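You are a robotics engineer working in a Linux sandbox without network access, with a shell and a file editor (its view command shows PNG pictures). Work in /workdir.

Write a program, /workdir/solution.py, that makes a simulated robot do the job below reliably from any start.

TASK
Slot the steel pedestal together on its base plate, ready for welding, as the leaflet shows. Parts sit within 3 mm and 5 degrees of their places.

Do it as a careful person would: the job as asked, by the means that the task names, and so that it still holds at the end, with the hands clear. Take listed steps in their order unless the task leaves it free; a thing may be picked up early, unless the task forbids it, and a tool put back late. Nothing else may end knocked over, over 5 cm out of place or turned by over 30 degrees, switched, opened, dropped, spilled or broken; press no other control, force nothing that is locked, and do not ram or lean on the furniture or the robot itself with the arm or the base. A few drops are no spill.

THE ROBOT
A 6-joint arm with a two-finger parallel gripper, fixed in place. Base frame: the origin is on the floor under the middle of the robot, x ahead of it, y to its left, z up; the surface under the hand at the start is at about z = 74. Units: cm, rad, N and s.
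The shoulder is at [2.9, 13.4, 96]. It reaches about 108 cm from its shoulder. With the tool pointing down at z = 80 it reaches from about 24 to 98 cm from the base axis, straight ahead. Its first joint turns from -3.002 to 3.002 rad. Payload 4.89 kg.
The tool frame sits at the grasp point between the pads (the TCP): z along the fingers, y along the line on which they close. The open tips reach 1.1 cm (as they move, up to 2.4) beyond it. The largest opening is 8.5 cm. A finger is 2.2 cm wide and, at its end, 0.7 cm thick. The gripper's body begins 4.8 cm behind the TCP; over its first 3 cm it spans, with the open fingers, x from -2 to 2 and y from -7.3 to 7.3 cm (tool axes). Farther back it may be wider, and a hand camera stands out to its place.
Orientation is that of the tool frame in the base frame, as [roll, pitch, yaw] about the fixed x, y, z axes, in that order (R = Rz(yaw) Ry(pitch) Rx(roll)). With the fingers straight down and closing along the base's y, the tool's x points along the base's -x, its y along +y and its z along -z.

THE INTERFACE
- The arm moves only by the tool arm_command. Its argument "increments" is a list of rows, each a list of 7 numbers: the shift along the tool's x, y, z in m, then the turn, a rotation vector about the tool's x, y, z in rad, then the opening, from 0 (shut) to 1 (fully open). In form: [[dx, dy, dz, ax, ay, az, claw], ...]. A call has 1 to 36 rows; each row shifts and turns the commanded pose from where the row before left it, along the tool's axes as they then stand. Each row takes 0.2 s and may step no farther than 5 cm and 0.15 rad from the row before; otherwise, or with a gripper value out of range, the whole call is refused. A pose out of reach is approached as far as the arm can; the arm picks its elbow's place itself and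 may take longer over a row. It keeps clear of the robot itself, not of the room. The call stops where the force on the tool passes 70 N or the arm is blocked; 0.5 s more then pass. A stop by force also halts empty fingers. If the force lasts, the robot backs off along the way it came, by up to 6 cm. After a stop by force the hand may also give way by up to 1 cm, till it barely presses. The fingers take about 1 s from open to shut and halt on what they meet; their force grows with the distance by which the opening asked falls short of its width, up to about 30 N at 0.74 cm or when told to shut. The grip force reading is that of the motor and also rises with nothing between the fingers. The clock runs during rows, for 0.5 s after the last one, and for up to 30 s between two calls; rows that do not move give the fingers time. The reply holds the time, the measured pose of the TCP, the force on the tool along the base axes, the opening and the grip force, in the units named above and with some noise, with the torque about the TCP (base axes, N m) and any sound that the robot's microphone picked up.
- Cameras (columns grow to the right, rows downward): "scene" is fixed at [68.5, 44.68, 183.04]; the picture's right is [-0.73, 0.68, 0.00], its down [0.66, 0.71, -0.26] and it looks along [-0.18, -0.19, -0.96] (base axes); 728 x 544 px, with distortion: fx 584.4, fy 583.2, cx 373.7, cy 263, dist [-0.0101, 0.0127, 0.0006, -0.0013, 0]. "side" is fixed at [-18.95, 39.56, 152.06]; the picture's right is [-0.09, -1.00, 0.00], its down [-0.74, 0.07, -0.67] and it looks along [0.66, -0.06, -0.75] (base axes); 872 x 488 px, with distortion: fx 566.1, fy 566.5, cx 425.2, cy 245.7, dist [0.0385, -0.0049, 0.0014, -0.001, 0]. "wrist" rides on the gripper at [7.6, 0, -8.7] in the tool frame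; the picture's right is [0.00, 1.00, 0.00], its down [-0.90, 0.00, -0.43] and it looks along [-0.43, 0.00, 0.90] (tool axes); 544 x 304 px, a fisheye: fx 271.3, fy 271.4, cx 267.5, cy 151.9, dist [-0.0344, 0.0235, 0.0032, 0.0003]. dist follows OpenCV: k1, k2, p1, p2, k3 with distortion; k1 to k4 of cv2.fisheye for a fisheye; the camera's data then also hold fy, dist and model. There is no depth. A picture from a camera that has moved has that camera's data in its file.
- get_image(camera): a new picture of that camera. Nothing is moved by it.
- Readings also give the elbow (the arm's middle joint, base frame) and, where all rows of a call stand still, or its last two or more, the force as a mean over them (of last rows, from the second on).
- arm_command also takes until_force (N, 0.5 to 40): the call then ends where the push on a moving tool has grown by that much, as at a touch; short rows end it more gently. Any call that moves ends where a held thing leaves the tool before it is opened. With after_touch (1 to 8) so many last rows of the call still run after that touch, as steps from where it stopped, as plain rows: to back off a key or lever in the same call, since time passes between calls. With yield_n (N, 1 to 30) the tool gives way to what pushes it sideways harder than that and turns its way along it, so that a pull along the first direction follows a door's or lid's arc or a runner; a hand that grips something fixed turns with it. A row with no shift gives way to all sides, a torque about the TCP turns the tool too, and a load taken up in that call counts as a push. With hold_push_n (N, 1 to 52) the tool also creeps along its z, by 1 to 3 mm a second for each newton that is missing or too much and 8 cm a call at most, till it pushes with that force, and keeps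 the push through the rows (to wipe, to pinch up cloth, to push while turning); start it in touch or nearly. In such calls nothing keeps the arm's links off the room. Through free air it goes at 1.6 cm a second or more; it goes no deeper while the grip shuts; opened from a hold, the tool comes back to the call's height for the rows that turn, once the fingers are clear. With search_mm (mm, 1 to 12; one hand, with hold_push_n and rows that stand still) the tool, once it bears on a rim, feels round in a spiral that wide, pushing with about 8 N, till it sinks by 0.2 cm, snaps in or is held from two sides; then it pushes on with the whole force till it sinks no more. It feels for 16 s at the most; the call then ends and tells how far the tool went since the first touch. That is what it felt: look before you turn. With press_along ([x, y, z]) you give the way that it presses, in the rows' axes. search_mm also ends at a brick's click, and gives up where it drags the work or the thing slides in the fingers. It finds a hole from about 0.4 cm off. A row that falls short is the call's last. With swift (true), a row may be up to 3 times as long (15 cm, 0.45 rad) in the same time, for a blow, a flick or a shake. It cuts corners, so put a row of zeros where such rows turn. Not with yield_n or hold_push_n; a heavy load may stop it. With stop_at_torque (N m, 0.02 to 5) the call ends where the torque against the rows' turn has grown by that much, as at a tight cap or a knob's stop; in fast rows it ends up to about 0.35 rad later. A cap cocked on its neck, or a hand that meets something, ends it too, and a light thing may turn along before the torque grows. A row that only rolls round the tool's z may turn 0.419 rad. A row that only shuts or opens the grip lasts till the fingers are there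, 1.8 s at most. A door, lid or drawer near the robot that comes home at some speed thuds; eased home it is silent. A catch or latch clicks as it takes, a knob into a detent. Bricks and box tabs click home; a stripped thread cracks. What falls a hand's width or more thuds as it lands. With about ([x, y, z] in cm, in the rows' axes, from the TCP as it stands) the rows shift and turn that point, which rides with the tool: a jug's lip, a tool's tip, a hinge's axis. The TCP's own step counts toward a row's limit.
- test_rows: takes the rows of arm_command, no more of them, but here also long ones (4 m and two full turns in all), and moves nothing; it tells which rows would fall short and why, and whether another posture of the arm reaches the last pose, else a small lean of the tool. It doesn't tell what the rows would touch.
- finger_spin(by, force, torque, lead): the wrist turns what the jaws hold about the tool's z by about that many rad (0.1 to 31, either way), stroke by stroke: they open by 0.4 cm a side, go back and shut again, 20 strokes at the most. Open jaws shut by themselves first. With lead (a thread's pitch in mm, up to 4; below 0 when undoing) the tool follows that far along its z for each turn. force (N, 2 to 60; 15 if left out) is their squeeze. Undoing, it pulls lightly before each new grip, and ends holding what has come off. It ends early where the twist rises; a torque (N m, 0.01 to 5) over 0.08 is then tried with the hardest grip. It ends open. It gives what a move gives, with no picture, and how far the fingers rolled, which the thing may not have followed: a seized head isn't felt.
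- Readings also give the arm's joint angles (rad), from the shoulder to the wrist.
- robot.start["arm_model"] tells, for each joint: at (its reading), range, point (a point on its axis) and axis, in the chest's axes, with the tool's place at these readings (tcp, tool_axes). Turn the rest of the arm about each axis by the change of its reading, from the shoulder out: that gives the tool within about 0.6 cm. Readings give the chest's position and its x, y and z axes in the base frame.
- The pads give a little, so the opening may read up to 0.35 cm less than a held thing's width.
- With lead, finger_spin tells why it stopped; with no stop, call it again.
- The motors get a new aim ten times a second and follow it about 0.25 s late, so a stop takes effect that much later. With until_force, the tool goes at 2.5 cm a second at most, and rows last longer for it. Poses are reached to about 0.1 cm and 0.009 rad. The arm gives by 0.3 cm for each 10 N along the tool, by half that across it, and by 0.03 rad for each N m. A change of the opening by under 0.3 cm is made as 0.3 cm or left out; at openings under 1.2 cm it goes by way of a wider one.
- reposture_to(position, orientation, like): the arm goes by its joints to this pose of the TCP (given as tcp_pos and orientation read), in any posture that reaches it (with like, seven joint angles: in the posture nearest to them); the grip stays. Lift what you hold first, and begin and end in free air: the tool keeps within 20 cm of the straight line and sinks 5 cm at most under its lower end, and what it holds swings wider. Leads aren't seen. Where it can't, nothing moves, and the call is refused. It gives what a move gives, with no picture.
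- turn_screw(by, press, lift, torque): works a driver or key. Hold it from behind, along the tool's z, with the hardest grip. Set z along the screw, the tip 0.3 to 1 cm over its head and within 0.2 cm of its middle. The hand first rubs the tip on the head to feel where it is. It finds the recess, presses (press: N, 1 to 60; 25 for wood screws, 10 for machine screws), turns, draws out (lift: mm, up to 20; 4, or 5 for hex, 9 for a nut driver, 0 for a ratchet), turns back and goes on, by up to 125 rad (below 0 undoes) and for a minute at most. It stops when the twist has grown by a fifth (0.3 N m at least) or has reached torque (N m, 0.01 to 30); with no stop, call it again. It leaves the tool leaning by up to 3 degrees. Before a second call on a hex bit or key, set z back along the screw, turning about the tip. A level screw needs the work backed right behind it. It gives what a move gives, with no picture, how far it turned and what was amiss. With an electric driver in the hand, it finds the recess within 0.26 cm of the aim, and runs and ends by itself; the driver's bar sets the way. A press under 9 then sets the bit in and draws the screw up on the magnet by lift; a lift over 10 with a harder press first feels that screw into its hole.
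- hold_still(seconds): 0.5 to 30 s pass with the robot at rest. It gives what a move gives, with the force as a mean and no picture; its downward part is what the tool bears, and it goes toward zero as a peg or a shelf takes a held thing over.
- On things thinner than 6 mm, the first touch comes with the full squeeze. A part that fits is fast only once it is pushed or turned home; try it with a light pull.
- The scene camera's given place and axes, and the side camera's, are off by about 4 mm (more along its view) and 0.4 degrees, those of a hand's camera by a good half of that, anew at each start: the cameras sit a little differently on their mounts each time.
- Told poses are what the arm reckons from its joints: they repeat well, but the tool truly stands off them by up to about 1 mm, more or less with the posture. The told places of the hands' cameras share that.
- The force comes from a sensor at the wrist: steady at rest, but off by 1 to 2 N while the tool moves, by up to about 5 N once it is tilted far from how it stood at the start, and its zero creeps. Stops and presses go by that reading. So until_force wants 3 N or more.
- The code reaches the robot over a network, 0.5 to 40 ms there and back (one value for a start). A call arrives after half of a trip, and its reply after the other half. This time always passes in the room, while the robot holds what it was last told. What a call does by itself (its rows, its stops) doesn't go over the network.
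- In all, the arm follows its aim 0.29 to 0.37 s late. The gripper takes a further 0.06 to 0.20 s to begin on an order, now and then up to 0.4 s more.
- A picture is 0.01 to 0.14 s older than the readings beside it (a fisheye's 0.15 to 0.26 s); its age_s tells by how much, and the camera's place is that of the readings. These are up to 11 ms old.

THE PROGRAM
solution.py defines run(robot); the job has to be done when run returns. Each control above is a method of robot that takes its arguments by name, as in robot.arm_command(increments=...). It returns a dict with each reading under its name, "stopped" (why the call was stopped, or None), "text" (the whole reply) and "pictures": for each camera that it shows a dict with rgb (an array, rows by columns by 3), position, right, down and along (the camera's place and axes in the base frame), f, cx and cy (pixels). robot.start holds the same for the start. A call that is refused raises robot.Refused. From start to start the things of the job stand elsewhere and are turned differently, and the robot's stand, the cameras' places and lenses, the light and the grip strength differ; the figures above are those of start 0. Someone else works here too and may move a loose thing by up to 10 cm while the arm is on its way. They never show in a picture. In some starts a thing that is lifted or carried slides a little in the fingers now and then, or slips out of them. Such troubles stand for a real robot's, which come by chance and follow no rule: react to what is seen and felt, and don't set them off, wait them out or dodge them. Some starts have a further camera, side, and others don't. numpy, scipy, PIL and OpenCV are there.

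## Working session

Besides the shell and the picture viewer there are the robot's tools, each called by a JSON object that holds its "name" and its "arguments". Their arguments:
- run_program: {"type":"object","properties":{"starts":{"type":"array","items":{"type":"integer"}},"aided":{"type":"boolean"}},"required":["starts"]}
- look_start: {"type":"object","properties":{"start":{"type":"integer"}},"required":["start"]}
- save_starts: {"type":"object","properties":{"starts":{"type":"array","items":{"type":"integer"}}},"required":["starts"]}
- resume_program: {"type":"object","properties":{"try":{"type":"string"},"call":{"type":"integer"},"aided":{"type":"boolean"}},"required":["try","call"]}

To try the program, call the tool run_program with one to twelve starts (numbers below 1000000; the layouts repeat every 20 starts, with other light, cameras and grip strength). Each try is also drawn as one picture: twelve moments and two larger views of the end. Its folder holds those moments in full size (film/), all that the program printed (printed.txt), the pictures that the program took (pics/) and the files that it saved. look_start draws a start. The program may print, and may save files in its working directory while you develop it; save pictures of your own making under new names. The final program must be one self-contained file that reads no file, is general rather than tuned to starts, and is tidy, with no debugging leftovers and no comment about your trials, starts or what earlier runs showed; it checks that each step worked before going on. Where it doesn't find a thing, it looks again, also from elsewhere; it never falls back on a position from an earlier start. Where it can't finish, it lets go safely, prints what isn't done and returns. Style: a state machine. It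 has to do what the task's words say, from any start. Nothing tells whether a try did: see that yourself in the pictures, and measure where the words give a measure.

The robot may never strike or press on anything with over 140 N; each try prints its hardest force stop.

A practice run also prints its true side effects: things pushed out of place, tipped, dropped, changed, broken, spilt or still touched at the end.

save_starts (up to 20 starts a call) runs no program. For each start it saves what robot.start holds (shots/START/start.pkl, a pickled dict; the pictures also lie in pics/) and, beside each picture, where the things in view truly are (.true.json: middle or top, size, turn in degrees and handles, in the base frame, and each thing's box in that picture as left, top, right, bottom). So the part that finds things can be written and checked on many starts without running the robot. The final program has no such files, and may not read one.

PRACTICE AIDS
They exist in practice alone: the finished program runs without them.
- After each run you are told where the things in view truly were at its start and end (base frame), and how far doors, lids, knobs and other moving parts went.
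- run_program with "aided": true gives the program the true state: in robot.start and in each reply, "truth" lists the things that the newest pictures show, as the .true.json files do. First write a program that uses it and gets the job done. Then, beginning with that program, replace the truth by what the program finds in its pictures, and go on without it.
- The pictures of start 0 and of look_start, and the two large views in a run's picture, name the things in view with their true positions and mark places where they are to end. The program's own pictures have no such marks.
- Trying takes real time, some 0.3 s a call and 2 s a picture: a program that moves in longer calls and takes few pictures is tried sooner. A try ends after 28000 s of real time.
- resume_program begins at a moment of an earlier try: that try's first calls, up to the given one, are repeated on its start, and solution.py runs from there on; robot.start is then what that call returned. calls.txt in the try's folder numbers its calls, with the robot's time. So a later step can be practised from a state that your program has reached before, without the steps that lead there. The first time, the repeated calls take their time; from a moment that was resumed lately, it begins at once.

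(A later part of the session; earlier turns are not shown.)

```bash
cd /workdir && cat src/p5_plan.py
```

```text
# ---------------------------------------------------------------- room for the hand

LOAD_FLOOR, TRAVEL, HIGH = 3.2, 15.5, 36.0
ROOM, ELBOW_ROOM, RELEASE_GAP, SHOVE_GAP, APPROACH = 1.0, 7.0, 0.9, 0.3, 4.5
SCOOP_SLOPE, SCOOP_OPENING, SCOOP_DEPTH = np.radians(40), 1.9, 1.1
SPOTS = [(-28, -1.5, RACK_TOP), (-28, 4.5, RACK_TOP), (24.5, -0.5, RACK_TOP), (24.5, 4.5, RACK_TOP),
         (0, -14, 0), (0, 14, 0), (29.5, -11, 2.4)]


def hand_spheres(*openings):
    """Balls (x, y, z, radius) in the tool frame that cover the hand at these openings."""
    side = []
    for opening in openings:
        half, tip = opening / 2, finger_reach(opening)
        side += ([(x, half + 0.35, tip - z, 0.35) for x in (-0.75, 0, 0.75) for z in (0.35, 0.9)]
                 + [(x, half + 0.6, tip - z, 0.6) for x in (-0.5, 0.5) for z in (1.6, 2.4, 3.2)]
                 + [(x, half + 1.9, tip - 5.3, 1.3) for x in (-0.7, 0.7)]
                 + [(0, y, z, 2.0) for y in (1.5, 4.1 + 0.28 * half) for z in (-6.3, -8.5)])
    body = ([(0, 0, z, 4.5) for z in (-10, -14, -18)]
            + [(0, 0, -24, 7.0), (8.2, 0, -10, 2.3), (5, 0, -12, 2.2), (-4.8, 0, -11.5, 3.0)])
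    return np.array(side + [(x, -y, z, radius) for x, y, z, radius in side] + body)


def hand_boxes(hand, opening):
    """What the wrist camera sees of the hand: its links and its fingers."""
    return [(hand @ pose_of(z=-5), np.array([2, 7.3, 3])), (hand, np.array([1.1, opening / 2 + 1.2, 2.4]))]


def part_spheres(kind, pose=np.eye(4)):
    """Balls that cover a part in that pose."""
    axes = [np.linspace(low + 0.2, high - 0.2, int((high - low) / 1.2 + 1.5)) for low, high in zip(kind.low, kind.high)]
    points = carried(pose, list(product(*axes)))
    return np.c_[points, np.full(len(points), 0.2)]


def clearance(poses, spheres, boxes):
    """For each pose, the least gap between the balls that ride on it and the boxes (pose, half sizes)."""
    centres = spheres[:, :3] @ poses[:, :3, :3].transpose(0, 2, 1) + poses[:, None, :3, 3]
    least = np.full(len(poses), np.inf)
    for pose, half in boxes:
        beyond = abs((centres - pose[:3, 3]) @ pose[:3, :3]) - half
        gaps = norm(np.maximum(beyond, 0), axis=-1) + np.minimum(beyond.max(-1), 0) - spheres[:, 3]
        least = np.minimum(least, gaps.min(-1))
    return least


def looking_at(point, heading, distance, lean=0.0):
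    """The hand's pose that has the point in the middle of the wrist picture."""
    return hand_at(*point, heading, lean) @ pose_of(*(-WRIST_VIEW * distance - WRIST_CAMERA))


def raised(part, angle):
    """The pose of a flat plate whose top edge has been raised by that angle, about its bottom edge."""
    hinge = pose_of(0, part.kind.low[1], part.kind.low[2])
    return part.pose @ hinge @ pose_of(roll=-angle) @ inv(hinge)


def scoop_poses(part, grip):
    """The hand with its fingers round a flat plate's top edge, and where it has lifted that edge."""
    pinch = shifted(grip.hand, z=-SCOOP_DEPTH - grip.tips[2, 3])
    under = pose_of(y=-0.2, roll=-SCOOP_SLOPE) @ pose_of(y=SCOOP_OPENING / 2 - 0.12)
    return part.pose @ under @ pinch, raised(part, SCOOP_SLOPE) @ pinch


def ledges(kind, shelves):
    """Flat poses on the shelves (boxes) in which a plate's top edge sticks out over their edge."""
    flat, poses = kind.resting(LYING), []
    flat = shifted(flat, y=-flat[1, 3] - (1.3 if kind is LUG else 1.5))
    for (shelf, half), quarter in product(shelves, range(4)):
        along, across = np.roll(half[:2], quarter)
        play = along - min(kind.high[0] + 0.5, 5.5)
        poses += [shelf @ pose_of(yaw=quarter * QUARTER) @ shifted(flat, offset, -across, half[2])
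                  for offset in np.linspace(-play, play, 7) if play > 0]
    return poses


@dataclass(eq=False)
class Plan:
    grip: Grip
    goal: Part
    means: str = "grasp"     # or "scoop", "shove", "drag"


class Planner:
    """Knows what stands where, and finds grips, places and ways that leave the hand room."""

    def __init__(self, arm):
        self.arm = arm
        self.leaflet = None
        self.base = np.eye(4)
        self.loose = [Part(kind, pose) for kind in ORDER for pose in kind.stores]
        self.empty = [Part(kind, pose) for kind in ORDER for pose in kind.seats]
        self.seated = []
        self.tried = []          # poses of the hand that are not worth taking again

    def move_base(self, base):
        for seat in self.empty + self.seated:
            seat.pose = base @ inv(self.base) @ seat.pose
        self.base = base

    def shelves(self):
        """The racks, and the top plate while it waits on its stand."""
        stand = Part(TOP_PLATE, TOP_PLATE.stores[0])
        return RACK_BOXES[:2] + [part.box for part in self.loose if part.kind is TOP_PLATE and part.sits_at(stand, 1)]

    def fixtures(self):
        return [BENCH_BOX, (self.base @ BASE_BOX[0], BASE_BOX[1]), *RACK_BOXES]

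    def obstacles(self, but=None):
        parts = [box for part in self.loose + self.seated if part is not but for box in part.boxes]
        return self.fixtures() + WALL_BOXES + leaflet_boxes(self.leaflet) + parts

    def known_above(self, level, but=None):
        return leaflet_boxes(self.leaflet) + [part.box for part in self.loose + self.seated
                                              if part is not but and part.middle[2] > level + 0.2]

    def clutter(self, level):
        """The boxes of the known things that would hide or mimic a part resting at that level."""
        racks = [box for rack in RACKS for box in rim_boxes(np.eye(4), *rack, RACK_TOP)]
        return self.known_above(level) + racks + rim_boxes(self.base, *BASE, BASE_TOP)

    def support(self, place):
        """The height of the bench, base plate or shelf at that place."""
        tops = [pose[2, 3] + half[2] for pose, half in self.fixtures() + self.shelves()
                if (abs(carried(inv(pose), place)[:2]) < half[:2]).all() and pose[2, 3] < place[2]]
        return max(tops, default=0)

    def is_new(self, part):
        """Whether a sighting neither is a known part nor runs through one."""
        points = part_spheres(part.kind, part.pose)[:, :3]
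        for other in self.loose + self.seated:
            pose, half = other.box
            apart = 0.4 if other.kind is not part.kind else 1.6 if part.kind in RINGS else 1.0
            inside = (abs(carried(inv(pose), points)) < half).all(1)
            if norm(part.middle - other.middle) < apart or inside.mean() > 0.35:
                return False
        return True

    def oddness(self, part):
        """How much less a sighting counts for leaning, or for not resting on what is under it."""
        upward, gap = abs(part.pose[2, :3]), abs(part.bottom - self.support(part.foot))
        return 0.1 * (0.15 < upward[1] < 0.99) + 0.03 * (upward.max() < 0.99) + 0.05 * (gap > 0.3)

    def rate(self, hands, spheres, part=None):
        """How well these poses suit the hand; minus infinity for those that it can't take."""
        arm, merits = self.arm, np.full(len(hands), -np.inf)
        lean = np.arccos(np.clip(-hands[:, 2, 2], -1, 1))
        which = np.flatnonzero((lean < 1.0) & arm.reaches(hands) & arm.reaches(shifted(hands, z=8)))
        hands = shifted(hands[which], z=0.2)
        room = clearance(hands, spheres, self.obstacles(part))
        ease = np.minimum(room, 2 * clearance(hands, spheres, leaflet_boxes(self.leaflet)) - 2.8).clip(max=0.8)
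        for tried in self.tried:
            ease -= np.exp(-norm((hands - tried)[:, :3, 3], axis=1)) * (1 + abs(hands[:, :3, 1] @ tried[:3, 1]))
        merits[which] = np.where(room > 0.12, ease - lean[which] - 0.1 * abs(arm.twist(hands)), -np.inf)
        return merits

    # ---- grips and goals

    def plan(self, part):
        """A grip and a goal for the part: its seat if it can be, else a rest that is nearer to that."""
        kind, others = part.kind, [other.box for other in self.loose if other is not part]
        seats = [seat for seat in self.empty
                 if seat.kind is kind and clearance(seat.pose[None], part_spheres(kind), others)[0] > -0.1]
        picks, flat = self.picks(part, part), kind not in RINGS and part.rest == LYING and abs(part.pose[2, 1]) > 0.3
        plan = self.pair(part, picks, seats, part)
        if not plan and flat:
            edges = self.free(part, ledges(kind, self.shelves()), margin=1.0)
            plan = self.scoop(part, seats) or self.pair(part, picks, edges, part, scoopable=True)
        elif not plan and part.rest != UPRIGHT:
            plan = self.pair(part, picks, self.spots(part, part.rest - QUARTER), part)
        return plan or self.pair(part, picks, self.spots(part, part.rest), part) or self.shove(part)

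    def next_move(self, kind):
        """A part of that kind and its plan; if all are hemmed in, a ring beside them and a plan that sets it aside."""
        parts = [part for part in self.loose if part.kind is kind]
        for part in parts:
            if plan := self.plan(part):
                return part, plan

        def gap(other):
            return clearance(other.pose[None], part_spheres(other.kind), [part.box for part in parts])[0]

        for other in sorted(self.loose, key=gap):
            if other.kind in RINGS and other not in parts and gap(other) < ELBOW_ROOM:
                spots = [spot for spot in self.spots(other, other.rest) if gap(spot) > ELBOW_ROOM]
                if plan := self.pair(other, self.picks(other, other), spots, other):
                    return other, plan
        return None, None

    def scoop(self, part, seats):
        """A plan to raise a flat plate by its overhanging top edge and take it to one of the seats."""
        grip = part.pose[2, 2] ** 2 < 0.02 and self.scoop_grip(part)
        plan = grip and self.pair(Part(part.kind, raised(part, QUARTER)), [(0, grip)], seats, part)
        return plan and replace(plan, means="scoop")

    def picks(self, part, but):
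        """The grips for which there is room on the part, each with its merit."""
        picks, turns = [], part.kind.turns
        for wide in part.kind.grips:
            for grip in (wide, replace(wide, tight=True, cost=wide.cost + 1)):
                merits = self.rate(part.pose @ turns @ grip.hand, hand_spheres(grip.opening, grip.width), but)
                if merits.max() > -np.inf:
                    picks.append((merits.max() - grip.cost, replace(grip, tips=turns[merits.argmax()] @ grip.tips)))
                    break
        return picks

    def free(self, part, poses, margin):
        """The part in those of the poses where it would keep that far from all but what it rests on."""
        goals, spheres = [Part(part.kind, pose) for pose in poses], part_spheres(part.kind)
        return [goal for goal in goals
                if clearance(shifted(goal.pose[None], z=0.2), spheres, self.obstacles(part))[0] > 0.1
                and clearance(goal.pose[None], spheres, self.known_above(goal.bottom, part))[0] > margin]

    def spots(self, part, rest, margin=2.0):
        """Places with room all round where the part could be put down that way."""
        poses = [pose_of(x, y, z, yaw) @ part.kind.resting(rest) for x, y, z in SPOTS
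                 for yaw in np.radians((0, -45, 45, -90, 90) if rest == LYING else (0,))
                 if (z <= RACK_TOP or part.kind is TOP_PLATE) and np.hypot(*part.middle[:2] - (x, y)) > 2]
        return self.free(part, poses, margin)

    def shove(self, part):
        """A plan to push a hemmed-in part, or else to drag it by its top, to where it can be gripped."""
        points, shut = carried(part.pose, part.kind.edges[:, :3]), hand_spheres(0)
        yaw, best = np.arctan2(part.pose[1, 0], part.pose[0, 0]), (-np.inf, None)
        for quarter, skew, distance in product(range(4), (0, -0.4, 0.4, 0.8), (3, 5, 8, 12)):
            track = pose_of(*part.middle[:2], 0, yaw + quarter * QUARTER + skew)
            shift, goal = distance * track[:3, 0], part.moved(*distance * track[:3, 0])
            way = np.array([shifted(part.pose, *share * shift + (0, 0, 0.3)) for share in np.linspace(0, 1, 9)])
            room = clearance(way, part_spheres(part.kind), self.obstacles(part))
            if room.min() < min(room[0], 0.2) - 0.05 or not on_bench(goal.middle, 6):
                continue
            local = carried(inv(track), points)
            local = local[abs(local[:, 1]) < 1.1]
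            rear = local[local[:, 0] < local[:, 0].min() + 0.4].min(0)
            behind = [hand_at(rear[0] - SHOVE_GAP - 1.1, 0, rear[2], turn * QUARTER, lean)
                      for turn, lean in product(range(4), (0, -0.25, 0.25))]
            on_top = [hand_at(x, 0, local[:, 2].max(), turn * QUARTER / 2, lean) @ pose_of(-1.1 * np.sign(lean))
                      for x, turn, lean in product((-0.3, 0.6), range(8), (0, -0.3, 0.3, -0.6, 0.6))]
            tips = track @ np.array(behind + on_top)
            hands = shifted(tips @ pose_of(z=-finger_reach(0)), z=0.3)
            merits = np.min([self.rate(shifted(hands, *share * shift), shut, part) for share in (0, 0.5, 1)], axis=0)
            merits -= np.repeat([0, 1.5, 2.5], [len(behind), len(on_top) // 2, len(on_top) // 2])
            if merits.max() > -np.inf:
                merit = merits.max() + max((merit for merit, _ in self.picks(goal, part)), default=-np.inf)
                merit -= distance / 20 + abs(skew) + abs(self.support(goal.foot) - self.support(part.foot)) / 2
                if merit > best[0]:
                    means = "shove" if merits.argmax() < len(behind) else "drag"
                    best = merit, Plan(Grip(inv(part.pose) @ tips[merits.argmax()], 0), goal, means)
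        return best[1]

    def pair(self, part, picks, goals, but, scoopable=False):
        """The best plan that takes the part with one of the picks (merit, grip) to one of the goals."""
        if not goals:
            return None
        turns, options = part.kind.turns, []
        poses = np.array([goal.pose @ turns for goal in goals]).reshape(-1, 4, 4)
        ways = norm(poses[:, :3, 3] - part.pose[:3, 3], axis=1)
        for merit, grip in picks:
            hands = poses @ grip.hand
            roll = abs(self.arm.twist(hands) - self.arm.twist(part.pose @ grip.hand))
            merits = self.rate(hands, hand_spheres(grip.width + RELEASE_GAP, grip.width), but)
            merits += merit - ways / 200 - 0.15 * roll
            for goal, row in zip(goals, merits.reshape(len(goals), -1)):
                if row.max() > -np.inf:
                    options.append((row.max(), grip, goal, goal.pose @ turns[row.argmax()]))
        for _, grip, goal, pose in sorted(options, key=lambda option: -option[0]):
            if scoopable and not self.scoop_grip(goal, but):
                continue
            if self.arm.can_visit(part.pose @ grip.hand, pose @ grip.hand):
                goal.pose = pose
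                return Plan(grip, goal)
        return None

    def scoop_grip(self, part, but=None):
        """The pinch with which a finger gets under the top edge of this flat plate, or None."""
        for turn in part.kind.turns:
            grip = replace(part.kind.grips[0], tips=turn @ part.kind.grips[0].tips)
            under, lifted = scoop_poses(part, grip)
            hands = np.array([under @ pose_of(z=-4), under, lifted, raised(part, QUARTER) @ grip.hand])
            merits = self.rate(hands, hand_spheres(SCOOP_OPENING), but or part)
            if merits.min() > -np.inf and self.arm.can_visit(*hands):
                return grip
        return None

    # ---- views and ways

    def viewpoint(self, point, side, distance):
        """A free pose from which the wrist camera looks at the point, as nearly as wished.

        The side is an angle from the robot's side, or from the back where the pedestal would hide the point.
        """
        hidden = self.seated and abs(point[0]) < 9.5 and 2 < point[1] < 9 and point[2] < 3
        heading = side - QUARTER if hidden else side + QUARTER
        options = list(product((0, -0.3, 0.3, -0.7, 0.7), (0, 0.25, 0.5, 0.75), (0, 4, 9, 15)))
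        hands = np.array([looking_at(point, heading + turn, distance + back, lean) for turn, lean, back in options])
        spheres = hand_spheres(FULL_OPENING)
        spheres[:, 3] += 1.5
        merits = self.rate(hands, spheres) - [abs(turn) + back / 12 for turn, _, back in options]
        return hands[merits.argmax()] if merits.max() > -np.inf else None

    def way_out(self, part):
        """The first shift of a part that is picked up: upward, and out from under the seated top plate."""
        spheres, roofs = part_spheres(part.kind), [seat.box for seat in self.seated if seat.kind is TOP_PLATE]

        def room(shift):
            return clearance(np.array([shifted(part.pose, *shift[:2], z) for z in range(2, 7)]), spheres, roofs).min()

        shifts = [(0, 0, 2), (0, -1.5, 1), (0, 1.5, 1), (-1.5, 0, 1), (1.5, 0, 1)]
        return max(shifts, key=lambda shift: min(room(shift), ROOM))

    def route(self, goal, least, part=None, held=None):
        """Poses that lead up, across and down to a goal. A load is kept low and is led round the pedestal."""
        arm, start = self.arm, self.arm.aim
        spheres, boxes = hand_spheres(arm.opening), self.obstacles(part if held is not None else None)
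        if held is not None:
            spheres = np.vstack([spheres, part_spheres(part.kind, held)])
            boxes.append(block(0, 0, 400, 400, LOAD_FLOOR))
        samples = arm.turning(start, goal, np.linspace(0, 1, 9))
        angle = sum(norm(turn_between(a, b)) for a, b in zip(samples, samples[1:]))

        def lack(poses):
            return np.maximum(ROOM - clearance(poses, spheres, boxes), 0.6 * ROOM * ~arm.reaches(poses))

        def over(pose):
            heights = pose[2, 3] + np.arange(0, 20, 0.5)
            costs = 50 * lack(np.array([at_height(pose, z) for z in heights])) + abs(heights - least)
            return heights[costs.argmin()]

        def along(corners, step):
            """Poses along a line of corners (x, y, z, share of the turn)."""
            points = []
            for a, b in zip(corners, corners[1:]):
                count = int(np.ceil(max(norm((b - a)[:3]) / step, (b - a)[3] * angle / 0.13)))
                points += list(np.linspace(a, b, count + 1)[1:])
            points = np.array(points or corners[-1:])
            poses = arm.turning(start, goal, points[:, 3])
            poses[:, :3, 3] = points[:, :3]
            return poses

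        def length(corners):
            return norm(np.diff(corners[:, :3], axis=0), axis=1) @ (corners[1:, 2] + corners[:-1, 2]) ** 2

        (x0, y0, z0), (x1, y1, z1) = start[:3, 3], goal[:3, 3]
        near = max(0.0, 1 - 11 / (np.hypot(x1 - x0, y1 - y0) + 1e-6))
        ways = [[], [(x0 + near * (x1 - x0), y0 + near * (y1 - y0), near)]]
        for lane in (-12, 2, 12):
            ways += [[(x0, lane, 0)], [(x1, lane, 1)], [(x0, lane, 0), (x1, lane, 1)]]
        first, last, routes = over(start), over(goal), []
        for level, way in product(min(first, last) + np.arange(0, 20, 2.0), ways):
            corners = [(x0, y0, z, 0) for z in (z0, first, max(first, level))] + [(x, y, level, s) for x, y, s in way]
            x, y, z, share = corners[-1]
            corners += [(x, y, max(last, z), share)] + [(x1, y1, z, 1) for z in (max(last, level), last, z1)]
            routes.append(np.array(corners))
        best = (ROOM, None)
        for route in sorted(routes, key=length):
            best = min(best, (lack(along(route[1:-1], 1.5)).max(), route), key=lambda option: option[0])
            if best[0] == 0:
                break
        if best[1] is None:
            raise Trouble("there is no free way")
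        return along(best[1], 3.0)
```

```bash
cd /workdir && cat src/p6_job.py
```

```text
# ---------------------------------------------------------------- the job

PROBES, FAR_SLIDE, LOW_LEVEL = 24, 2.6, 0.7
STRETCHES = [(x, y, LOW_LEVEL) for x in (-40, -20, 2, 24, 46) for y in (-13, 5, 21)]
PERCHES = [(0, 0, 6.2), (0, 0, 3.5), (-28, 0, 6.4), (24.5, 2, 5.4), (29.5, -11, 2.9)]    # on top of other parts


@dataclass(eq=False)
class Lead:
    """A place to look at: for a part of one kind, or with no kind for whatever is missing."""
    promise: float
    place: np.ndarray
    kind: Kind = None
    side: float = 0.0


class Job:
    """The state machine: each state does one step, checks it and gives the next state."""

    def __init__(self, robot):
        self.arm = Arm(robot)
        self.world = Planner(self.arm)
        self.overview = [self.arm.picture(data) for data in robot.start["pictures"].values()]
        self.leads = []
        self.given_up = []
        self.part = self.plan = self.held = self.lead = self.just_found = None
        self.calibrated = False
        self.tries = Counter()

    def run(self):
        state = self.survey
        while state:
            try:
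                state = state()
            except (Trouble, ValueError) as trouble:    # the latter comes from a fit without a solution
                print("trouble:", trouble)
                state = None if state == self.finish else self.recover
        for name, number in Counter(seat.kind.name for seat in self.world.empty).items():
            print(f"not done: {number} x {name} not seen in place")

    def count(self, what):
        """How often this has been tried before."""
        self.tries[what] += 1
        return self.tries[what] - 1

    # ---- helpers

    def travel(self, goal, least=0.0):
        self.arm.move(*self.world.route(goal, least, self.part, self.held), still=2)

    def view(self, place, sides, distance):
        """Pictures of a place from those of these sides that the arm can get to."""
        self.arm.opening, pictures = FULL_OPENING, []
        for side in sides:
            hand = self.world.viewpoint(place, side, distance)
            if hand is not None:
                self.travel(hand)
                pictures.append(self.arm.look())
        return pictures

    def holding(self):
        return abs(self.arm.width - self.plan.grip.width) < 0.3

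    def check_hold(self):
        if not self.holding():
            raise Trouble("the part is not between the fingers")

    def missing(self, kind):
        return sum(seat.kind is kind for seat in self.world.empty) > sum(part.kind is kind for part in self.world.loose)

    def begin_search(self, near, stretches):
        """Lists the stretches to look over, the nearest first and each from three sides."""
        self.leads = [lead for lead in self.leads if lead.kind]
        self.leads += [Lead(promise - norm(np.subtract(place, near)) / 300, np.array(place), None, side)
                       for place in stretches for promise, side in ((0.65, 0), (0.45, -0.8), (0.3, 0.8))]

    def look_for(self, kind, *places):
        """Starts a search for a part of that kind, with these places first."""
        self.begin_search(places[0], STRETCHES + PERCHES)
        self.leads += [Lead(1.0, np.array(place), kind) for place in places]

    def lose(self, *places):
        """Forgets where the present part is, so that it is looked for."""
        self.world.loose.remove(self.part)
        self.look_for(self.part.kind, *places)
        self.part = self.held = None

    def find(self, kind, place):
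        """Looks closely at a place from three sides; gives a new part of that kind that lies there, or None."""
        world = self.world
        pictures = self.view(place + (0, 0, kind.resting(UPRIGHT)[2, 3] / 3), (-0.9, 0, 0.9), 23)

        def likeliest(place):
            seats = [seat for seat in world.empty if seat.kind is kind and norm((seat.middle - place)[:2]) < 5]
            fits = identify(pictures, kind, place, world.clutter(place[2]), seats)
            fits = [(part, share) for part, share in fits if world.is_new(part)]
            return max(fits, key=lambda fit: fit[1] - world.oddness(fit[0]), default=[None])[0]

        if len(pictures) < 2:
            return None
        part, level = likeliest(place), world.support(place)
        if not part and 0.25 < abs(level - place[2]) < 1:
            place = np.array([*place[:2], level])
            part = likeliest(place)
        if part and norm((part.middle - place)[:2]) > 3:
            part = likeliest(np.array([*part.middle[:2], place[2]])) or part
        if not part:
            return None
        part = part.levelled()
        gap = world.support(part.foot) - part.bottom
        if abs(gap) < 0.3 and abs(part.pose[2, 2] - np.cos(part.rest)) < 1e-6:
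            part = part.moved(z=gap)
        return measure(pictures, part, ON_THE_LEVEL)[0]

    def check(self, seat, picture):
        """Sees whether a part is in its seat; if it is not seen there, it is looked for."""
        world = self.world
        if not confirm(picture, seat):
            world.seated.remove(seat)
            world.empty = sorted(world.empty + [seat], key=lambda seat: ORDER.index(seat.kind))
            self.look_for(seat.kind, seat.foot)

    def follow_base(self, picture):
        """Measures the base plate, which lies loose, past the hand and the parts; tells whether it was seen."""
        arm, world = self.arm, self.world
        parts = world.loose + world.seated + [Part(self.part.kind, arm.pose @ self.held)]
        hidden = picture.covered(hand_boxes(arm.pose, arm.width) + [part.box for part in parts])

        def fit(base):
            top = shifted(base, z=BASE_TOP)
            outline = BASE_OUTLINE[picture.sample(hidden, carried(top, [BASE_OUTLINE[:, :3]]), 1)[0] == 0]
            numbers, share = fit_edges(lambda numbers: [(picture, placed(top @ pose_of(*numbers), outline))],
                                       np.zeros(4), (0.5, 0.5, 0, 0.05), dull_steel, (5, 3, 2, 1.5))
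            return base @ pose_of(*numbers), share

        base, share = fit(world.base)
        if share < 0.75:
            centred = shifted(world.base, *-world.base[:3, 3])
            rim = placed(shifted(centred, z=BASE_TOP), BASE_RIM)
            shifts = match_outline(picture, not_bench, rim, world.base[:3, 3], 11, np.pi)
            base, share = max((fit(shift @ centred) for _, shift in shifts), key=lambda fit: fit[1], default=(base, 0))
        seat = carried(inv(world.base), self.plan.goal.middle)
        if share >= 0.75 and norm(carried(base, seat) - self.plan.goal.middle) > 0.08:
            world.move_base(base)
        return share >= 0.75

    def overlook_base(self):
        """Measures the base plate from where all of it shows; tells whether it had moved."""
        before = self.plan.goal.middle
        self.travel(hand_at(0, -3, 20, QUARTER))
        return self.follow_base(self.arm.look()) and norm(self.plan.goal.middle - before) > 0.1

    def touch_down(self, hand, bottom):
        """Goes across to a pose and feels down from there; gives the height of the touch, or None."""
        arm = self.arm
        free = arm.force
        arm.move(at_height(arm.aim, hand[2, 3]), hand, step=0.8, still=1)
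        if norm((arm.force - free)[:2]) < 3:
            arm.settle(hand)
        self.check_hold()
        touched = arm.feel(at_height(arm.aim, bottom), 5, step=0.2)
        self.check_hold()
        return arm.pose[2, 3] if touched else None

    def feel_home(self, hand, beside, depth):
        """Touches the rim beside the opening, then tries the likeliest places till the part sinks below it."""
        arm, bottom = self.arm, hand[2, 3] - 0.6
        rim = self.touch_down(at_height(beside, arm.aim[2, 3]), bottom + depth)
        if rim is None:
            return False
        span = np.linspace(-0.45, 0.45, 31)
        offsets, top = grid(span, span, 0).reshape(-1, 3), rim + 0.4
        odds = prior = np.exp(-norm(offsets, axis=1) / 0.12)
        for probe in range(PROBES):
            if rim > hand[2, 3] + depth + FAR_SLIDE:
                break
            height = self.touch_down(at_height(shifted(hand, *offsets[odds.argmax()]), top), bottom)
            if height is None:
                break
            caught = rim - depth + 0.2 < height < rim - 0.08
            if caught:
                arm.feel(at_height(arm.aim, bottom), 14, step=0.2)
                height = arm.pose[2, 3]
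            if height < rim - depth + 0.2:
                return True
            gaps = norm(offsets[:, :2] - (arm.pose - hand)[:2, 3], axis=1)
            odds = odds * np.interp(gaps, (0.04, 0.09, 0.17, 0.3), (0.05, 1, 1, 0.3) if caught else (0.03, 0.2, 1, 1))
            top = max(rim + 0.4, height + depth + 0.3)
            if height > rim + 0.25 or probe % 5 == 2:    # the rim tells whether the part has slid in the fingers
                before, rim = rim, self.touch_down(at_height(beside, top), bottom + depth) or rim
                odds = prior if abs(rim - before) > 0.15 else odds
        return False

    # ---- states

    def survey(self):
        """Finds the fixture and the leaflet; looks from further places while it doesn't."""
        arm, attempt = self.arm, self.count("survey")
        if attempt > 4:
            return self.finish
        arm.move(at_height(arm.aim, HIGH))
        if attempt:
            bearing = (0.7, 0.0, 1.4, -0.7)[attempt - 1]
            lookout = pose_of(yaw=bearing) @ hand_at(45, 0, BENCH_HEIGHT + HIGH + 5, 0)
            arm.move(*arm.turning(arm.aim, inv(arm.frame) @ lookout, [0.33, 0.67, 1]), still=2)
            self.overview += [arm.look(camera) for camera in ("wrist", *arm.fixed_cameras)]
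        fixture, score = find_fixture([picture.posed(pose_of(z=-BENCH_HEIGHT) @ arm.frame @ picture.pose)
                                       for picture in self.overview])
        if score < 0.6:
            return self.survey
        self.rebase(inv(arm.frame) @ pose_of(z=BENCH_HEIGHT) @ fixture)
        arm.move(*arm.turning(arm.aim, hand_at(0, -8, HIGH, QUARTER, 0.2), [0.33, 0.67, 1]), still=2)
        self.overview += [arm.look(camera) for camera in ("wrist", *arm.fixed_cameras)]
        self.world.leaflet, score = find_leaflet(self.overview)
        return self.calibrate if score > 0.15 else self.survey

    def rebase(self, change):
        self.arm.rebase(change)
        self.overview = [picture.posed(inv(change) @ picture.pose) for picture in self.overview]
        if self.world.leaflet is not None:
            self.world.leaflet = inv(change) @ self.world.leaflet

    def calibrate(self):
        """Measures the base plate and how the wrist camera sits, from several sides and a touch."""
        arm, middle = self.arm, (0, 0, BASE_TOP)
        arm.mount, arm.opening = np.eye(4), FULL_OPENING
        pictures = []

        def take(heading, distance, aside=0.0):
            self.travel(shifted(looking_at(middle, np.radians(heading), distance), x=aside))
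            pictures.append(arm.look())

        def views(numbers, outline=BASE_OUTLINE):
            plate_edges = placed(pose_of(*numbers[:4]), outline)
            return [(picture.posed(picture.pose @ pose_of(*numbers[4:])), plate_edges) for picture in pictures]

        take(90, 28)
        numbers, spread = [*middle] + [0] * 7, [3, 3, 0.3, 0.1] + [0] * 6
        numbers, _ = fit_edges(lambda numbers: views(numbers, BASE_RIM), numbers, spread, not_bench, (24, 12, 6))
        numbers, share = fit_edges(views, numbers, spread, dull_steel, (5, 3, 2))
        if share < 0.5:
            return self.survey
        middle = (*numbers[:2], BASE_TOP)
        for side in ((0, 25), (0, 19), (90, 21, -13), (90, 21, 13), (170, 25), (170, 19), (90, 18)):
            take(*side)
        arm.find_bias()
        arm.grip(0)
        reach = finger_reach(0)
        tips_down = hand_at(*middle[:2], BASE_TOP + reach, QUARTER)
        arm.move(shifted(tips_down, z=1.5))
        if not arm.feel(shifted(tips_down, z=-1.5), 4, step=0.1):
            return self.survey
        numbers[2] = arm.pose[2, 3] - reach
        arm.move(shifted(arm.aim, z=3))
        spread = [3, 3, 0, 0.1, 1, 1, 1, 0.02, 0.02, 0.02]
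        numbers, share = fit_edges(views, numbers, spread, dull_steel, (8, 5, 3, 2, 1.5))
        if share < 0.6:
            return self.survey
        arm.mount = pose_of(*numbers[4:])
        self.rebase(pose_of(*numbers[:4]) @ pose_of(z=-BASE_TOP))
        self.calibrated = True
        self.begin_search((*RACKS[1][:2], 0), STRETCHES)
        return self.choose

    def choose(self):
        """Looks for what is missing; then takes the next part in the leaflet's order."""
        world = self.world
        kinds = [seat.kind for seat in world.empty if seat.kind not in self.given_up]
        if not kinds:
            return self.review if self.count("review") < 1 else self.finish
        wanted = [kind for kind in kinds if self.missing(kind)]
        self.leads = [lead for lead in self.leads if lead.kind in wanted or wanted and not lead.kind]
        if self.leads:
            self.lead = max(self.leads, key=lambda lead: lead.promise)
            self.leads.remove(self.lead)
            return self.examine if self.lead.kind else self.scan
        kind = kinds[0]
        if self.count(kind) < 8 + 4 * len(kind.seats):
            self.part, self.plan = world.next_move(kind)
            if self.plan:
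                return self.approach
        self.given_up.append(kind)
        return self.choose if ORDER.index(kind) > ORDER.index(TOP_PLATE) else self.finish

    def scan(self):
        """Looks over a stretch of the bench and notes what resembles a missing part."""
        place = self.lead.place
        for picture, kind in product(self.view(place, [self.lead.side], 29), filter(self.missing, ORDER)):
            noted = []
            poses = map(kind.resting, kind.rests)
            for score, part in sightings(picture, kind, poses, place, 13, self.world.clutter(place[2])):
                spot = np.array([*part.middle[:2], place[2]])
                if score > 0.33 and on_bench(spot, 1) and all(norm(spot - lead.place) > 2.5 for lead in noted):
                    noted.append(Lead(score, spot, kind))
            self.leads += noted[:4]
        return self.choose

    def examine(self):
        """Follows up a lead."""
        kind, place = self.lead.kind, self.lead.place
        self.leads = [lead for lead in self.leads if lead.kind is not kind or norm(lead.place - place) > 1.2]
        part = self.just_found = self.find(kind, place)
        seat = part and next((seat for seat in self.world.empty if seat.kind is kind and part.sits_at(seat, 0.3)), None)
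        if seat:
            self.world.empty.remove(seat)
            self.world.seated.append(seat)
        elif part:
            self.world.loose.insert(0, part)
        return self.choose

    def approach(self):
        """Comes to the part and measures it afresh, since it may have been moved."""
        arm, part, grip = self.arm, self.part, self.plan.grip
        hand = part.pose @ grip.hand
        step, arm.opening, hand = {"grasp": (self.grasp, grip.opening, hand),
                                   "scoop": (self.scoop, SCOOP_OPENING, scoop_poses(part, grip)[0]),
                                   "shove": (self.shove, 0, hand), "drag": (self.shove, 0, hand)}[self.plan.means]
        trusted, self.just_found = part is self.just_found, None
        self.travel(hand @ pose_of(z=-APPROACH), TRAVEL)
        found = confirm(arm.look(), part)
        if not found and not trusted:
            self.lose(part.foot)
            return self.choose
        if found and part.rest == UPRIGHT:
            part.pose = found.pose
        return step

    def shove(self):
        """Sets the fingertips down behind the part, or on it, and takes it along into the open."""
        arm, part, goal = self.arm, self.part, self.plan.goal
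        hand, shift = part.pose @ self.plan.grip.hand, goal.middle - part.middle
        arm.move(hand @ pose_of(z=-1.5), step=1.0)
        if not arm.feel(shifted(hand, z=-0.4), 4, step=0.15):
            arm.settle(shifted(hand, z=0.15), height=0.05)
        elif arm.pose[2, 3] < hand[2, 3] + 0.6:
            arm.send([shifted(arm.aim, z=-0.15 if self.plan.means == "drag" else 0.1)], 1.0, still=1)
        else:
            raise Trouble("the fingers met something")
        self.world.tried.append(hand)
        arm.feel(shifted(arm.aim, *shift * (1 + 2 * SHOVE_GAP / norm(shift))), 6, step=0.4)
        self.lose(goal.foot, part.foot)
        arm.move(shifted(arm.aim, *-0.5 * shift / norm(shift)) @ pose_of(z=-4), step=1.0)
        return self.choose

    def scoop(self):
        """Pinches a flat plate's overhanging top edge and swings the plate upright."""
        arm, part, grip = self.arm, self.part, self.plan.grip
        under, lifted = scoop_poses(part, grip)
        arm.move(under @ pose_of(z=-2), step=0.8, still=1)
        arm.settle(under @ pose_of(z=-2), height=0.05)
        arm.feel(under, 5, step=0.3)
        if norm((arm.pose - under)[:3, 3]) > 0.5:
            raise Trouble("the finger did not get under the plate")
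        arm.grip(0)
        arm.move(shifted(lifted, z=0.2), step=0.3, still=1)
        arm.grip(0)
        self.check_hold()
        held = inv(lifted) @ raised(part, SCOOP_SLOPE)
        swing = [shifted(raised(part, angle) @ inv(held), z=0.6) for angle in np.linspace(SCOOP_SLOPE, QUARTER, 12)]
        arm.move(*swing, still=1)
        if not arm.feel(shifted(arm.aim, z=-2), 4, step=0.15):
            raise Trouble("the plate did not come to stand")
        part.pose = raised(part, QUARTER)
        arm.grip(grip.width + RELEASE_GAP)
        return self.grasp

    def grasp(self):
        """Goes in along the fingers, closes them and lifts the part clear."""
        arm, grip = self.arm, self.plan.grip
        hand = self.part.pose @ grip.hand
        start = hand @ pose_of(z=(inv(hand) @ arm.pose)[2, 3] + 0.3)
        arm.move(start, still=1)
        arm.settle(start)
        growth = finger_reach(grip.width) - finger_reach(arm.opening)
        if grip.shallow:
            arm.move(hand @ pose_of(z=-0.8), step=0.6)
        touched = arm.feel(hand @ pose_of(z=(growth + 0.3) * grip.shallow), 5, step=0.1 if grip.shallow else 0.5)
        if (inv(hand) @ arm.pose)[2, 3] < -0.5:
            raise Trouble("the fingers met something")
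        if touched or grip.shallow:
            clear = arm.pose @ pose_of(z=-growth - 0.07)
            arm.move(clear, still=1)
            arm.settle(clear, height=0.05)
        arm.grip(0)
        self.check_hold()
        x, _, z = (inv(arm.pose) @ hand)[:3, 3]
        self.held = pose_of(x, 0, z) @ inv(grip.hand)
        arm.move(shifted(arm.aim, *self.world.way_out(self.part)), step=0.5)
        return self.carry

    def carry(self):
        """Takes the part to just over its goal."""
        arm, world, goal = self.arm, self.world, self.plan.goal
        self.check_hold()
        if goal not in world.empty:
            self.travel(shifted(goal.pose @ inv(self.held), z=3.2))
            return self.set_down
        entry = 5.1 if goal.kind is END_PLATE else goal.kind.depth
        self.travel(shifted(goal.pose @ inv(self.held), z=entry + 3.2))
        before, picture = goal.middle, arm.look()
        if not self.follow_base(picture) and self.count(self.plan) < 1:
            self.overlook_base()
            return self.carry
        if norm(goal.middle - before) > 1:
            return self.carry
        if goal.kind is TOP_PLATE:
            found, share = measure([picture], Part(TOP_PLATE, arm.pose @ self.held), (0.3, 0.3, 0.3, 0.01, 0.05, 0.05))
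            if share > 0.6:
                self.held = inv(arm.pose) @ found.pose
        return self.insert

    def insert(self):
        """Feels the part home; if it won't go in, sees whether it has slid far or the base plate has moved."""
        arm, seat = self.arm, self.plan.goal
        hand, hover, depth = seat.pose @ inv(self.held), arm.aim[2, 3], seat.kind.depth
        outward, (along, across) = (seat.pose - self.world.base)[:3, 3] * (1, 1, 0), seat.pose[:3, :2].T
        aside = outward / norm(outward) if seat.kind in RINGS else along + across * np.copysign(1, across @ outward)
        if self.feel_home(hand, shifted(hand, *0.6 * aside), depth):
            return self.release
        if arm.pose[2, 3] > hand[2, 3] + depth + FAR_SLIDE:
            return self.regrip
        arm.move(at_height(arm.aim, hover + 2), step=0.8)
        return self.carry if self.overlook_base() and self.count(self.plan) < 3 else self.put_aside

    def regrip(self):
        """Takes a part that has slid down to the fingertips deeper again, while it stands on the rim."""
        arm = self.arm
        arm.grip(self.plan.grip.width + RELEASE_GAP)
        arm.feel(shifted(arm.aim, z=-FAR_SLIDE), 4)
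        arm.grip(0)
        self.check_hold()
        arm.move(shifted(arm.aim, z=FAR_SLIDE), step=0.5)
        return self.carry if self.count((self.plan, "regrip")) < 1 else self.put_aside

    def put_aside(self):
        """Finds a place to put the held part down for a new grip, at best with room for it to fall over."""
        part, picks = Part(self.part.kind, self.arm.pose @ self.held), [(0, self.plan.grip)]
        self.held = inv(self.arm.pose) @ shifted(part.pose, z=-FAR_SLIDE)    # it may hang that much lower
        for margin in (6.0, 4.0, 2.0):
            self.plan = self.world.pair(part, picks, self.world.spots(self.part, part.rest, margin), self.part)
            if self.plan:
                return self.carry
        return self.finish

    def set_down(self):
        self.arm.feel(shifted(self.plan.goal.pose @ inv(self.held), z=-0.8 - FAR_SLIDE), 4, step=0.15)
        return self.release

    def release(self):
        arm, world, goal = self.arm, self.world, self.plan.goal
        arm.grip(self.plan.grip.width + RELEASE_GAP)
        if goal in world.empty:
            world.loose.remove(self.part)
            world.empty.remove(goal)
            world.seated.append(goal)
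            self.part = self.held = None
        else:
            self.lose(goal.foot)
        arm.move(arm.aim @ pose_of(z=-4), step=1.0)
        return self.inspect if goal in world.seated else self.choose

    def inspect(self):
        """Checks that the part has stayed in its seat."""
        self.arm.move(shifted(self.arm.aim, z=4), still=2)
        self.check(self.plan.goal, self.arm.look())
        return self.choose

    def review(self):
        """Checks once more the parts that a knock could have unseated."""
        for seat in [seat for seat in self.world.seated if seat.kind in (LUG, *RINGS)]:
            for picture in self.view(seat.middle, [0], 20):
                self.check(seat, picture)
        return self.choose

    def recover(self):
        """Gets clear after a trouble. A part that is still held goes on; any other is looked for anew."""
        arm = self.arm
        if self.count("recover") > 25:
            return self.finish
        if self.held is not None and self.holding():
            arm.move(shifted(arm.aim, z=6), step=1.0)
            return self.carry if self.count(self.part) < 2 else self.put_aside
        if self.part in self.world.loose:
            if self.held is None:
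                self.world.tried.append(self.part.pose @ self.plan.grip.hand)
            self.lose((*arm.pose[:2, 3], LOW_LEVEL), self.part.foot)
        arm.grip(min(FULL_OPENING, max(arm.width + RELEASE_GAP, arm.opening)))
        arm.send([arm.aim @ pose_of(z=-4)], 1.0)
        arm.aim = arm.pose
        return self.choose if self.calibrated else self.survey

    def finish(self):
        """Puts down what is still held and takes the hand clear."""
        arm = self.arm
        if self.held is not None:
            arm.send([at_height(arm.aim, 2.5)], 0.3, until_force=4)
            arm.grip(min(FULL_OPENING, arm.width + RELEASE_GAP))
        arm.send([at_height(arm.aim, max(arm.aim[2, 3], 22))], 2.0)
        return None


def run(robot):
    Job(robot).run()
```

```bash
cd /workdir && cat q29.py x_map.py ed.py mkres.py x_stop.py x_pat.py src/dev.py
```

```text
exec(open('off2.py').read())
import re
M=pickle.load(open('runs/040_start116/map.pkl','rb'))
H=np.array([m[0] for m in M]); o,u,t=np.array([m[1:4] for m in M]).T; bad=np.array([bool(m[4]) for m in M])
wr=H[:,:3,3]-24.2*H[:,:3,2]-FIRST_AXIS
def plot(x,y,name):
    im=np.full((450,500,3),255,'u1'); X=(x-x.min())/np.ptp(x)*440+45; Y=420-(y-y.min())/np.ptp(y)*400
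    for a,b,c in zip(X,Y,bad): cv2.circle(im,(int(a),int(b)),2,(255,0,0) if c else (0,160,0),-1)
    for v in range(int(x.min())//5*5+5,int(x.max()),5): cv2.putText(im,str(v),(int((v-x.min())/np.ptp(x)*440+38),445),0,.45,(0,0,0))
    for v in range(int(y.min())//5*5+5,int(y.max()),5): cv2.putText(im,str(v),(2,int(425-(v-y.min())/np.ptp(y)*400)),0,.45,(0,0,0))
    cv2.putText(im,name,(50,14),0,.5,(0,0,255)); return im
sheet([plot(o,u,'out, up'),plot(np.hypot(o,u),norm(H[:,:2,3]-[6,0],axis=1),'dist, tcp radius'),plot(norm(wr[:,:2],axis=1),wr[:,2],'wrist radius, wrist z')],3,'v/a.png')
last=np.array([bool(m[4]) and '5' in m[4].split('(')[0] for m in M]); print(bad.sum(),last.sum())
d=np.hypot(o,u); keep=(d>16)&(last|~bad); bad=last[keep]; H,o,u,t,wr=H[keep],o[keep],u[keep],t[keep],wr[keep]; print(bad.sum())
cam=H[:,:3,3]+H[:,:3,:3]@np.array([8.2,0,-10])-FIRST_AXIS
rad=wr*[1,1,0]/norm(wr[:,:2],axis=1)[:,None]; tan=np.cross([0,0,1],rad)
lo,ls=np.degrees(np.arcsin((H[:,:3,2]*rad).sum(1))),np.degrees(np.arcsin((H[:,:3,2]*tan).sum(1)))
sheet([plot(norm(cam[:,:2],axis=1),cam[:,2],'cam radius, cam z'),plot(lo/2,ls/2,'lean out/2, lean side/2'),plot(t*10,ls/2,'twist*10, lean side/2')],3,'v/a.png')
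W=wr+FIRST_AXIS
bear=np.arctan2(wr[:,1],wr[:,0])-np.arcsin(13.4/norm(wr[:,:2],axis=1)); outw=np.c_[np.cos(bear),np.sin(bear),0*bear]
link=np.cross(np.cross([0,0,1],outw),H[:,:3,2]); E=W+10*link/norm(link,axis=1)[:,None]
sheet([plot(H[:,0,3],H[:,1,3],'tcp x y'),plot(W[:,0],W[:,1],'wrist x y'),plot(E[:,0],E[:,1],'end x y')],3,'v/a.png')

def run(robot):
    import pickle
    A = Arm(robot); rng = np.random.default_rng(0); out = []
    while len(out) < 1400:
        r, b = rng.uniform(22, 62), rng.uniform(-0.15, 1.6)
        h = pose_of(r * np.cos(b), r * np.sin(b), rng.uniform(3, 20)) @ hand_at(0, 0, 0, rng.uniform(-np.pi, np.pi), rng.uniform(0, 1.0)) @ pose_of(yaw=rng.uniform(-np.pi, np.pi))
        o, u, t = A.posture(h)
        if not A.reaches(h) or o > 32: continue
        poses = [A.aim] + list(A.turning(A.aim, h, np.arange(1, 6) / 5))
        rows = [[*map(float, row_between(a, b)), 0.0] for a, b in zip(poses, poses[1:])]
        try: res = robot.test_rows(increments=rows).get("would fall short")
        except robot.Refused as e: res = "refused"
        out.append((A.frame @ h, float(o), float(u), float(t), res and str(res)))
    pickle.dump(out, open("map.pkl", "wb")); _print(sum(bool(o[4]) for o in out))
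def sub(f,a,b):
    f='/workdir/src/'+f; s=open(f).read(); assert s.count(a)==1,(f,a,s.count(a)); open(f,'w').write(s.replace(a,b))
def between(f,a,b,new):
    g='/workdir/src/'+f; s=open(g).read(); i=s.index(a); j=s.index(b,i) if b else len(s); open(g,'w').write(s[:i]+new+s[j:])
"""mkres.py RUN CALL : writes x_res.py with the last snapshot at or before CALL"""
import pickle,sys
S=[s for s in pickle.load(open(f'runs/{sys.argv[1]}/snaps.pkl','rb')) if s['n']<=int(sys.argv[2])]
s=[x for x in S if x['n']==S[-1]['n']][0]
open('x_res.py','w').write(f'\n_J["resume"] = {s!r}\n'); print('resume at call',s['n'],'loose',len(s['loose']),'seated',len(s['seated']),'leads',len(s['leads']))

_ch = Job.choose
def _choose(self):
    if len(self.world.seated) >= 1: raise _Abort
    return _ch(self)
Job.choose = _choose
_J["patience"]=60


# ======== development hooks (not part of the program)
import time as _time, io as _io
_buf = _io.StringIO(); _print = print
def print(*a): _print(*a, file=_buf)
_J = {}
def _r(a, n=2): return np.round(np.array(a, float), n).tolist()
def _ypr(P): return _r(np.degrees(Rotation.from_matrix(P[:3, :3]).as_euler("xyz"))[::-1], 1)
def _desc(p): return p and f"{p.kind.name} {_r(p.middle)} ypr {_ypr(p.pose)}"
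def _hand(P): return f"{_r(P[:3, 3], 1)} lean {np.degrees(np.arccos(np.clip(-P[2, 2], -1, 1))):.0f} twist {np.degrees(_J['job'].arm.twist(P)):.0f}"
def _wrap(name, show, cls=None):
    f = getattr(cls, name) if cls else globals()[name]
    def g(*a, **k):
        r = f(*a, **k); s = show(r, a)
        if s is not None: print("    ", name, s)
        return r
    if cls: setattr(cls, name, g)
    else: globals()[name] = g
_wrap("fit_edges", lambda r, a: (_r(r[0], 3), round(float(r[1]), 2)) if _J["state"] in ("calibrate", "approach", "carry", "inspect", "review") else None)
_wrap("find_fixture", lambda r, a: (_r(r[0][:3, 3]), _ypr(r[0]), round(float(r[1]), 2)))
_wrap("find_leaflet", lambda r, a: (_r(r[0][:3, 3]), _ypr(r[0]), round(float(r[1]), 2)))
_wrap("sightings", lambda r, a: (a[1].name, [(round(float(s), 2), _r(p.middle[:2], 0), round(p.rest, 1)) for s, p in r[:5]]) if _J["state"] == "scan" else None)
_wrap("find", lambda r, a: (a[1].name, _r(a[2], 1), _desc(r), _true(r or Part(a[1], pose_of(*a[2])))), Job)
_wrap("plan", lambda r, a: (_desc(a[1]), r and (r.means if r.means != "grasp" else "", "pick", _hand(a[1].pose @ r.grip.hand), "w", r.grip.width, "tips", _r(r.grip.tips[:3, 3]), "to", _desc(r.goal), _hand(r.goal.pose @ r.grip.hand))), Planner)
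_wrap("move_base", lambda r, a: (_r(a[1][:2, 3]), _ypr(a[1])[0]), Planner)
_wrap("find_bias", lambda r, a: _r(a[0].bias, 3), Arm)
def _true(part):
    J = _J["job"]; T = _J.get("truth")
    c = [(carried(inv(J.arm.frame), t["centre"]), t) for t in T or [] if part.kind.name in t["name"]]
    if not c: return ""
    q, t = min(c, key=lambda c: norm(c[0] - part.middle))
    return f"TRUE-exp {_r(q - part.middle)} at {_r(q)} yaw {t['yaw']} tilt {t['tilt']}"
class _Spy:
    def __init__(s, r): s._r = r; s.n = 0; s.log = []; s.touches = 0; s.snaps = []
    def __getattr__(s, k):
        v = getattr(s._r, k)
        if k in ("start", "Refused") or not callable(v): return v
        def f(**kw):
            pass
            o = _J["inject"](s, v, kw) if k == "arm_command" and "inject" in _J else v(**kw)
            s.n += 1; J = _J.get("job")
            if k == "test_rows":
                if o.get("would fall short"): print("     test_rows:", str(o["would fall short"])[:200])
            elif k == "get_image" and J:
                A = J.arm; p = J.part or (J.plan and J.plan.goal if _J["state"] == "inspect" else None); _J["truth"] = o.get("truth")
                s.log.append(dict(n=s.n, cam=kw["camera"], frame=A.frame.copy(), mount=A.mount.copy(), tcp=A.pose, held=None if J.held is None else J.held.copy(), state=_J.get("state"),
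                                  kind=p and p.kind.name, part=p and p.pose.copy(), truth=o.get("truth"), width=A.width, leaflet=J.world.leaflet))
                msg = _true(Part(p.kind, A.pose @ J.held) if J.held is not None else p) if p else ""
                print(f"   [{s.n}] pic {kw['camera']} tcp {_r(A.pose[:3, 3])} {msg}")
            elif J and (o.get("stopped") or "until_force" in kw or norm(o["contact_force"][:2]) > 5 or _J["state"] in ("scoop", "release", "shove")):
                P = inv(J.arm.frame) @ pose_of(*(o["tcp_pos"] + J.arm.bias), *o["orientation"][::-1])
                print(f"   [{s.n}] t={o['clock']} {kw.get('until_force', '')} at {_r(P[:3, 3])} F {o['contact_force']} M {o['moment']} w {o['width']} | {str(o['stopped']).split(';')[0].replace('stopped in row','r').replace('the force on the tool changed by as much as was asked','F')}")
            return o
        return f
class _Abort(Exception): pass
def _state(name):
    f = getattr(Job, name)
    def g(self):
        _J["state"] = name
        _J["looks"] = _J.get("looks", 0) + 1 if name in ("scan", "examine", "choose") else 0
        if _J["looks"] > 2 * _J.get("patience", 1e9) and self.tries["recover"]: print("NOTE search aborted"); raise _Abort
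        if name == "choose": self.arm.robot.snaps.append(_snap(self))
        else: print(f"== {name} {self.part.kind.name if self.part else ''} call {self.arm.robot.n} t={self.arm.reading.get('clock')} w={self.arm.width}" + (f" lead {self.lead.promise:.2f} {_r(self.lead.place, 1)}" if name in ("scan", "examine") else ""))
        return f(self)
    setattr(Job, name, g)
for _n in "survey calibrate choose scan examine approach shove scoop grasp carry insert put_aside set_down release inspect review recover finish".split():
    if hasattr(Job, _n): _state(_n)
_fh = Job.feel_home; _td = Job.touch_down
def _tdc(s, *a): s.arm.robot.touches += 1; return _td(s, *a)
Job.touch_down = _tdc
def _pr(s, hand, beside, depth):
    n = s.arm.robot.touches; r = _fh(s, hand, beside, depth)
    print("     PROBE", s.part.kind.name, r, "off", _r((s.arm.pose - hand)[:3, 3]), "touches", s.arm.robot.touches - n - 1, "slide", round((s.arm.pose - hand)[2, 3], 2)); return r
Job.feel_home = _pr
def _snap(J):
    A, W = J.arm, J.world; pl = lambda ps: [(ORDER.index(p.kind), p.pose.tolist()) for p in ps]
    return dict(n=A.robot.n, frame=A.frame.tolist(), mount=A.mount.tolist(), bias=A.bias.tolist(), leaflet=W.leaflet.tolist(), base=W.base.tolist(), loose=pl(W.loose), empty=pl(W.empty), seated=pl(W.seated), opening=float(A.opening),
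                leads=[(float(l.promise), l.place.tolist(), l.kind and ORDER.index(l.kind), float(l.side)) for l in J.leads])
def _restore(J, S):
    A, W = J.arm, J.world; pl = lambda ps: [Part(ORDER[k], np.array(p)) for k, p in ps]
    A.frame, A.mount, A.bias, W.leaflet, W.base = (np.array(S[k]) for k in ("frame", "mount", "bias", "leaflet", "base"))
    W.loose, W.empty, W.seated = pl(S["loose"]), pl(S["empty"]), pl(S["seated"]); A.aim = A.pose; A.opening = S["opening"]
    J.leads = [Lead(p, np.array(q), None if k is None else ORDER[k], h) for p, q, k, h in S["leads"]]
    J.calibrated = True; J.survey = J.choose; A.robot.n = S["n"]
def run(robot):
    import pickle, traceback
    spy = _Spy(robot); job = _J["job"] = Job(spy); t = _time.time(); _J["state"] = ""
    try:
        if "resume" in _J: _restore(job, _J["resume"])
        if "setup" in _J: _J["setup"](job)
        job.run()
    except _Abort: pass
    except Exception: print("CRASH", traceback.format_exc())
    print("END real", round(_time.time() - t), "s; calls", spy.n, "pics", len(spy.log), "left", [s.kind.name for s in job.world.empty])
    pickle.dump(spy.log, open("log.pkl", "wb")); pickle.dump(spy.snaps, open("snaps.pkl", "wb"))
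    open("full.txt", "w").write(_buf.getvalue())
    _print("\n".join(l[:130] for l in _buf.getvalue().split("\n") if l.startswith(("END", "CRASH", "Trace", "  File", "NOTE search")) or "Error" in l)[-500:])
```

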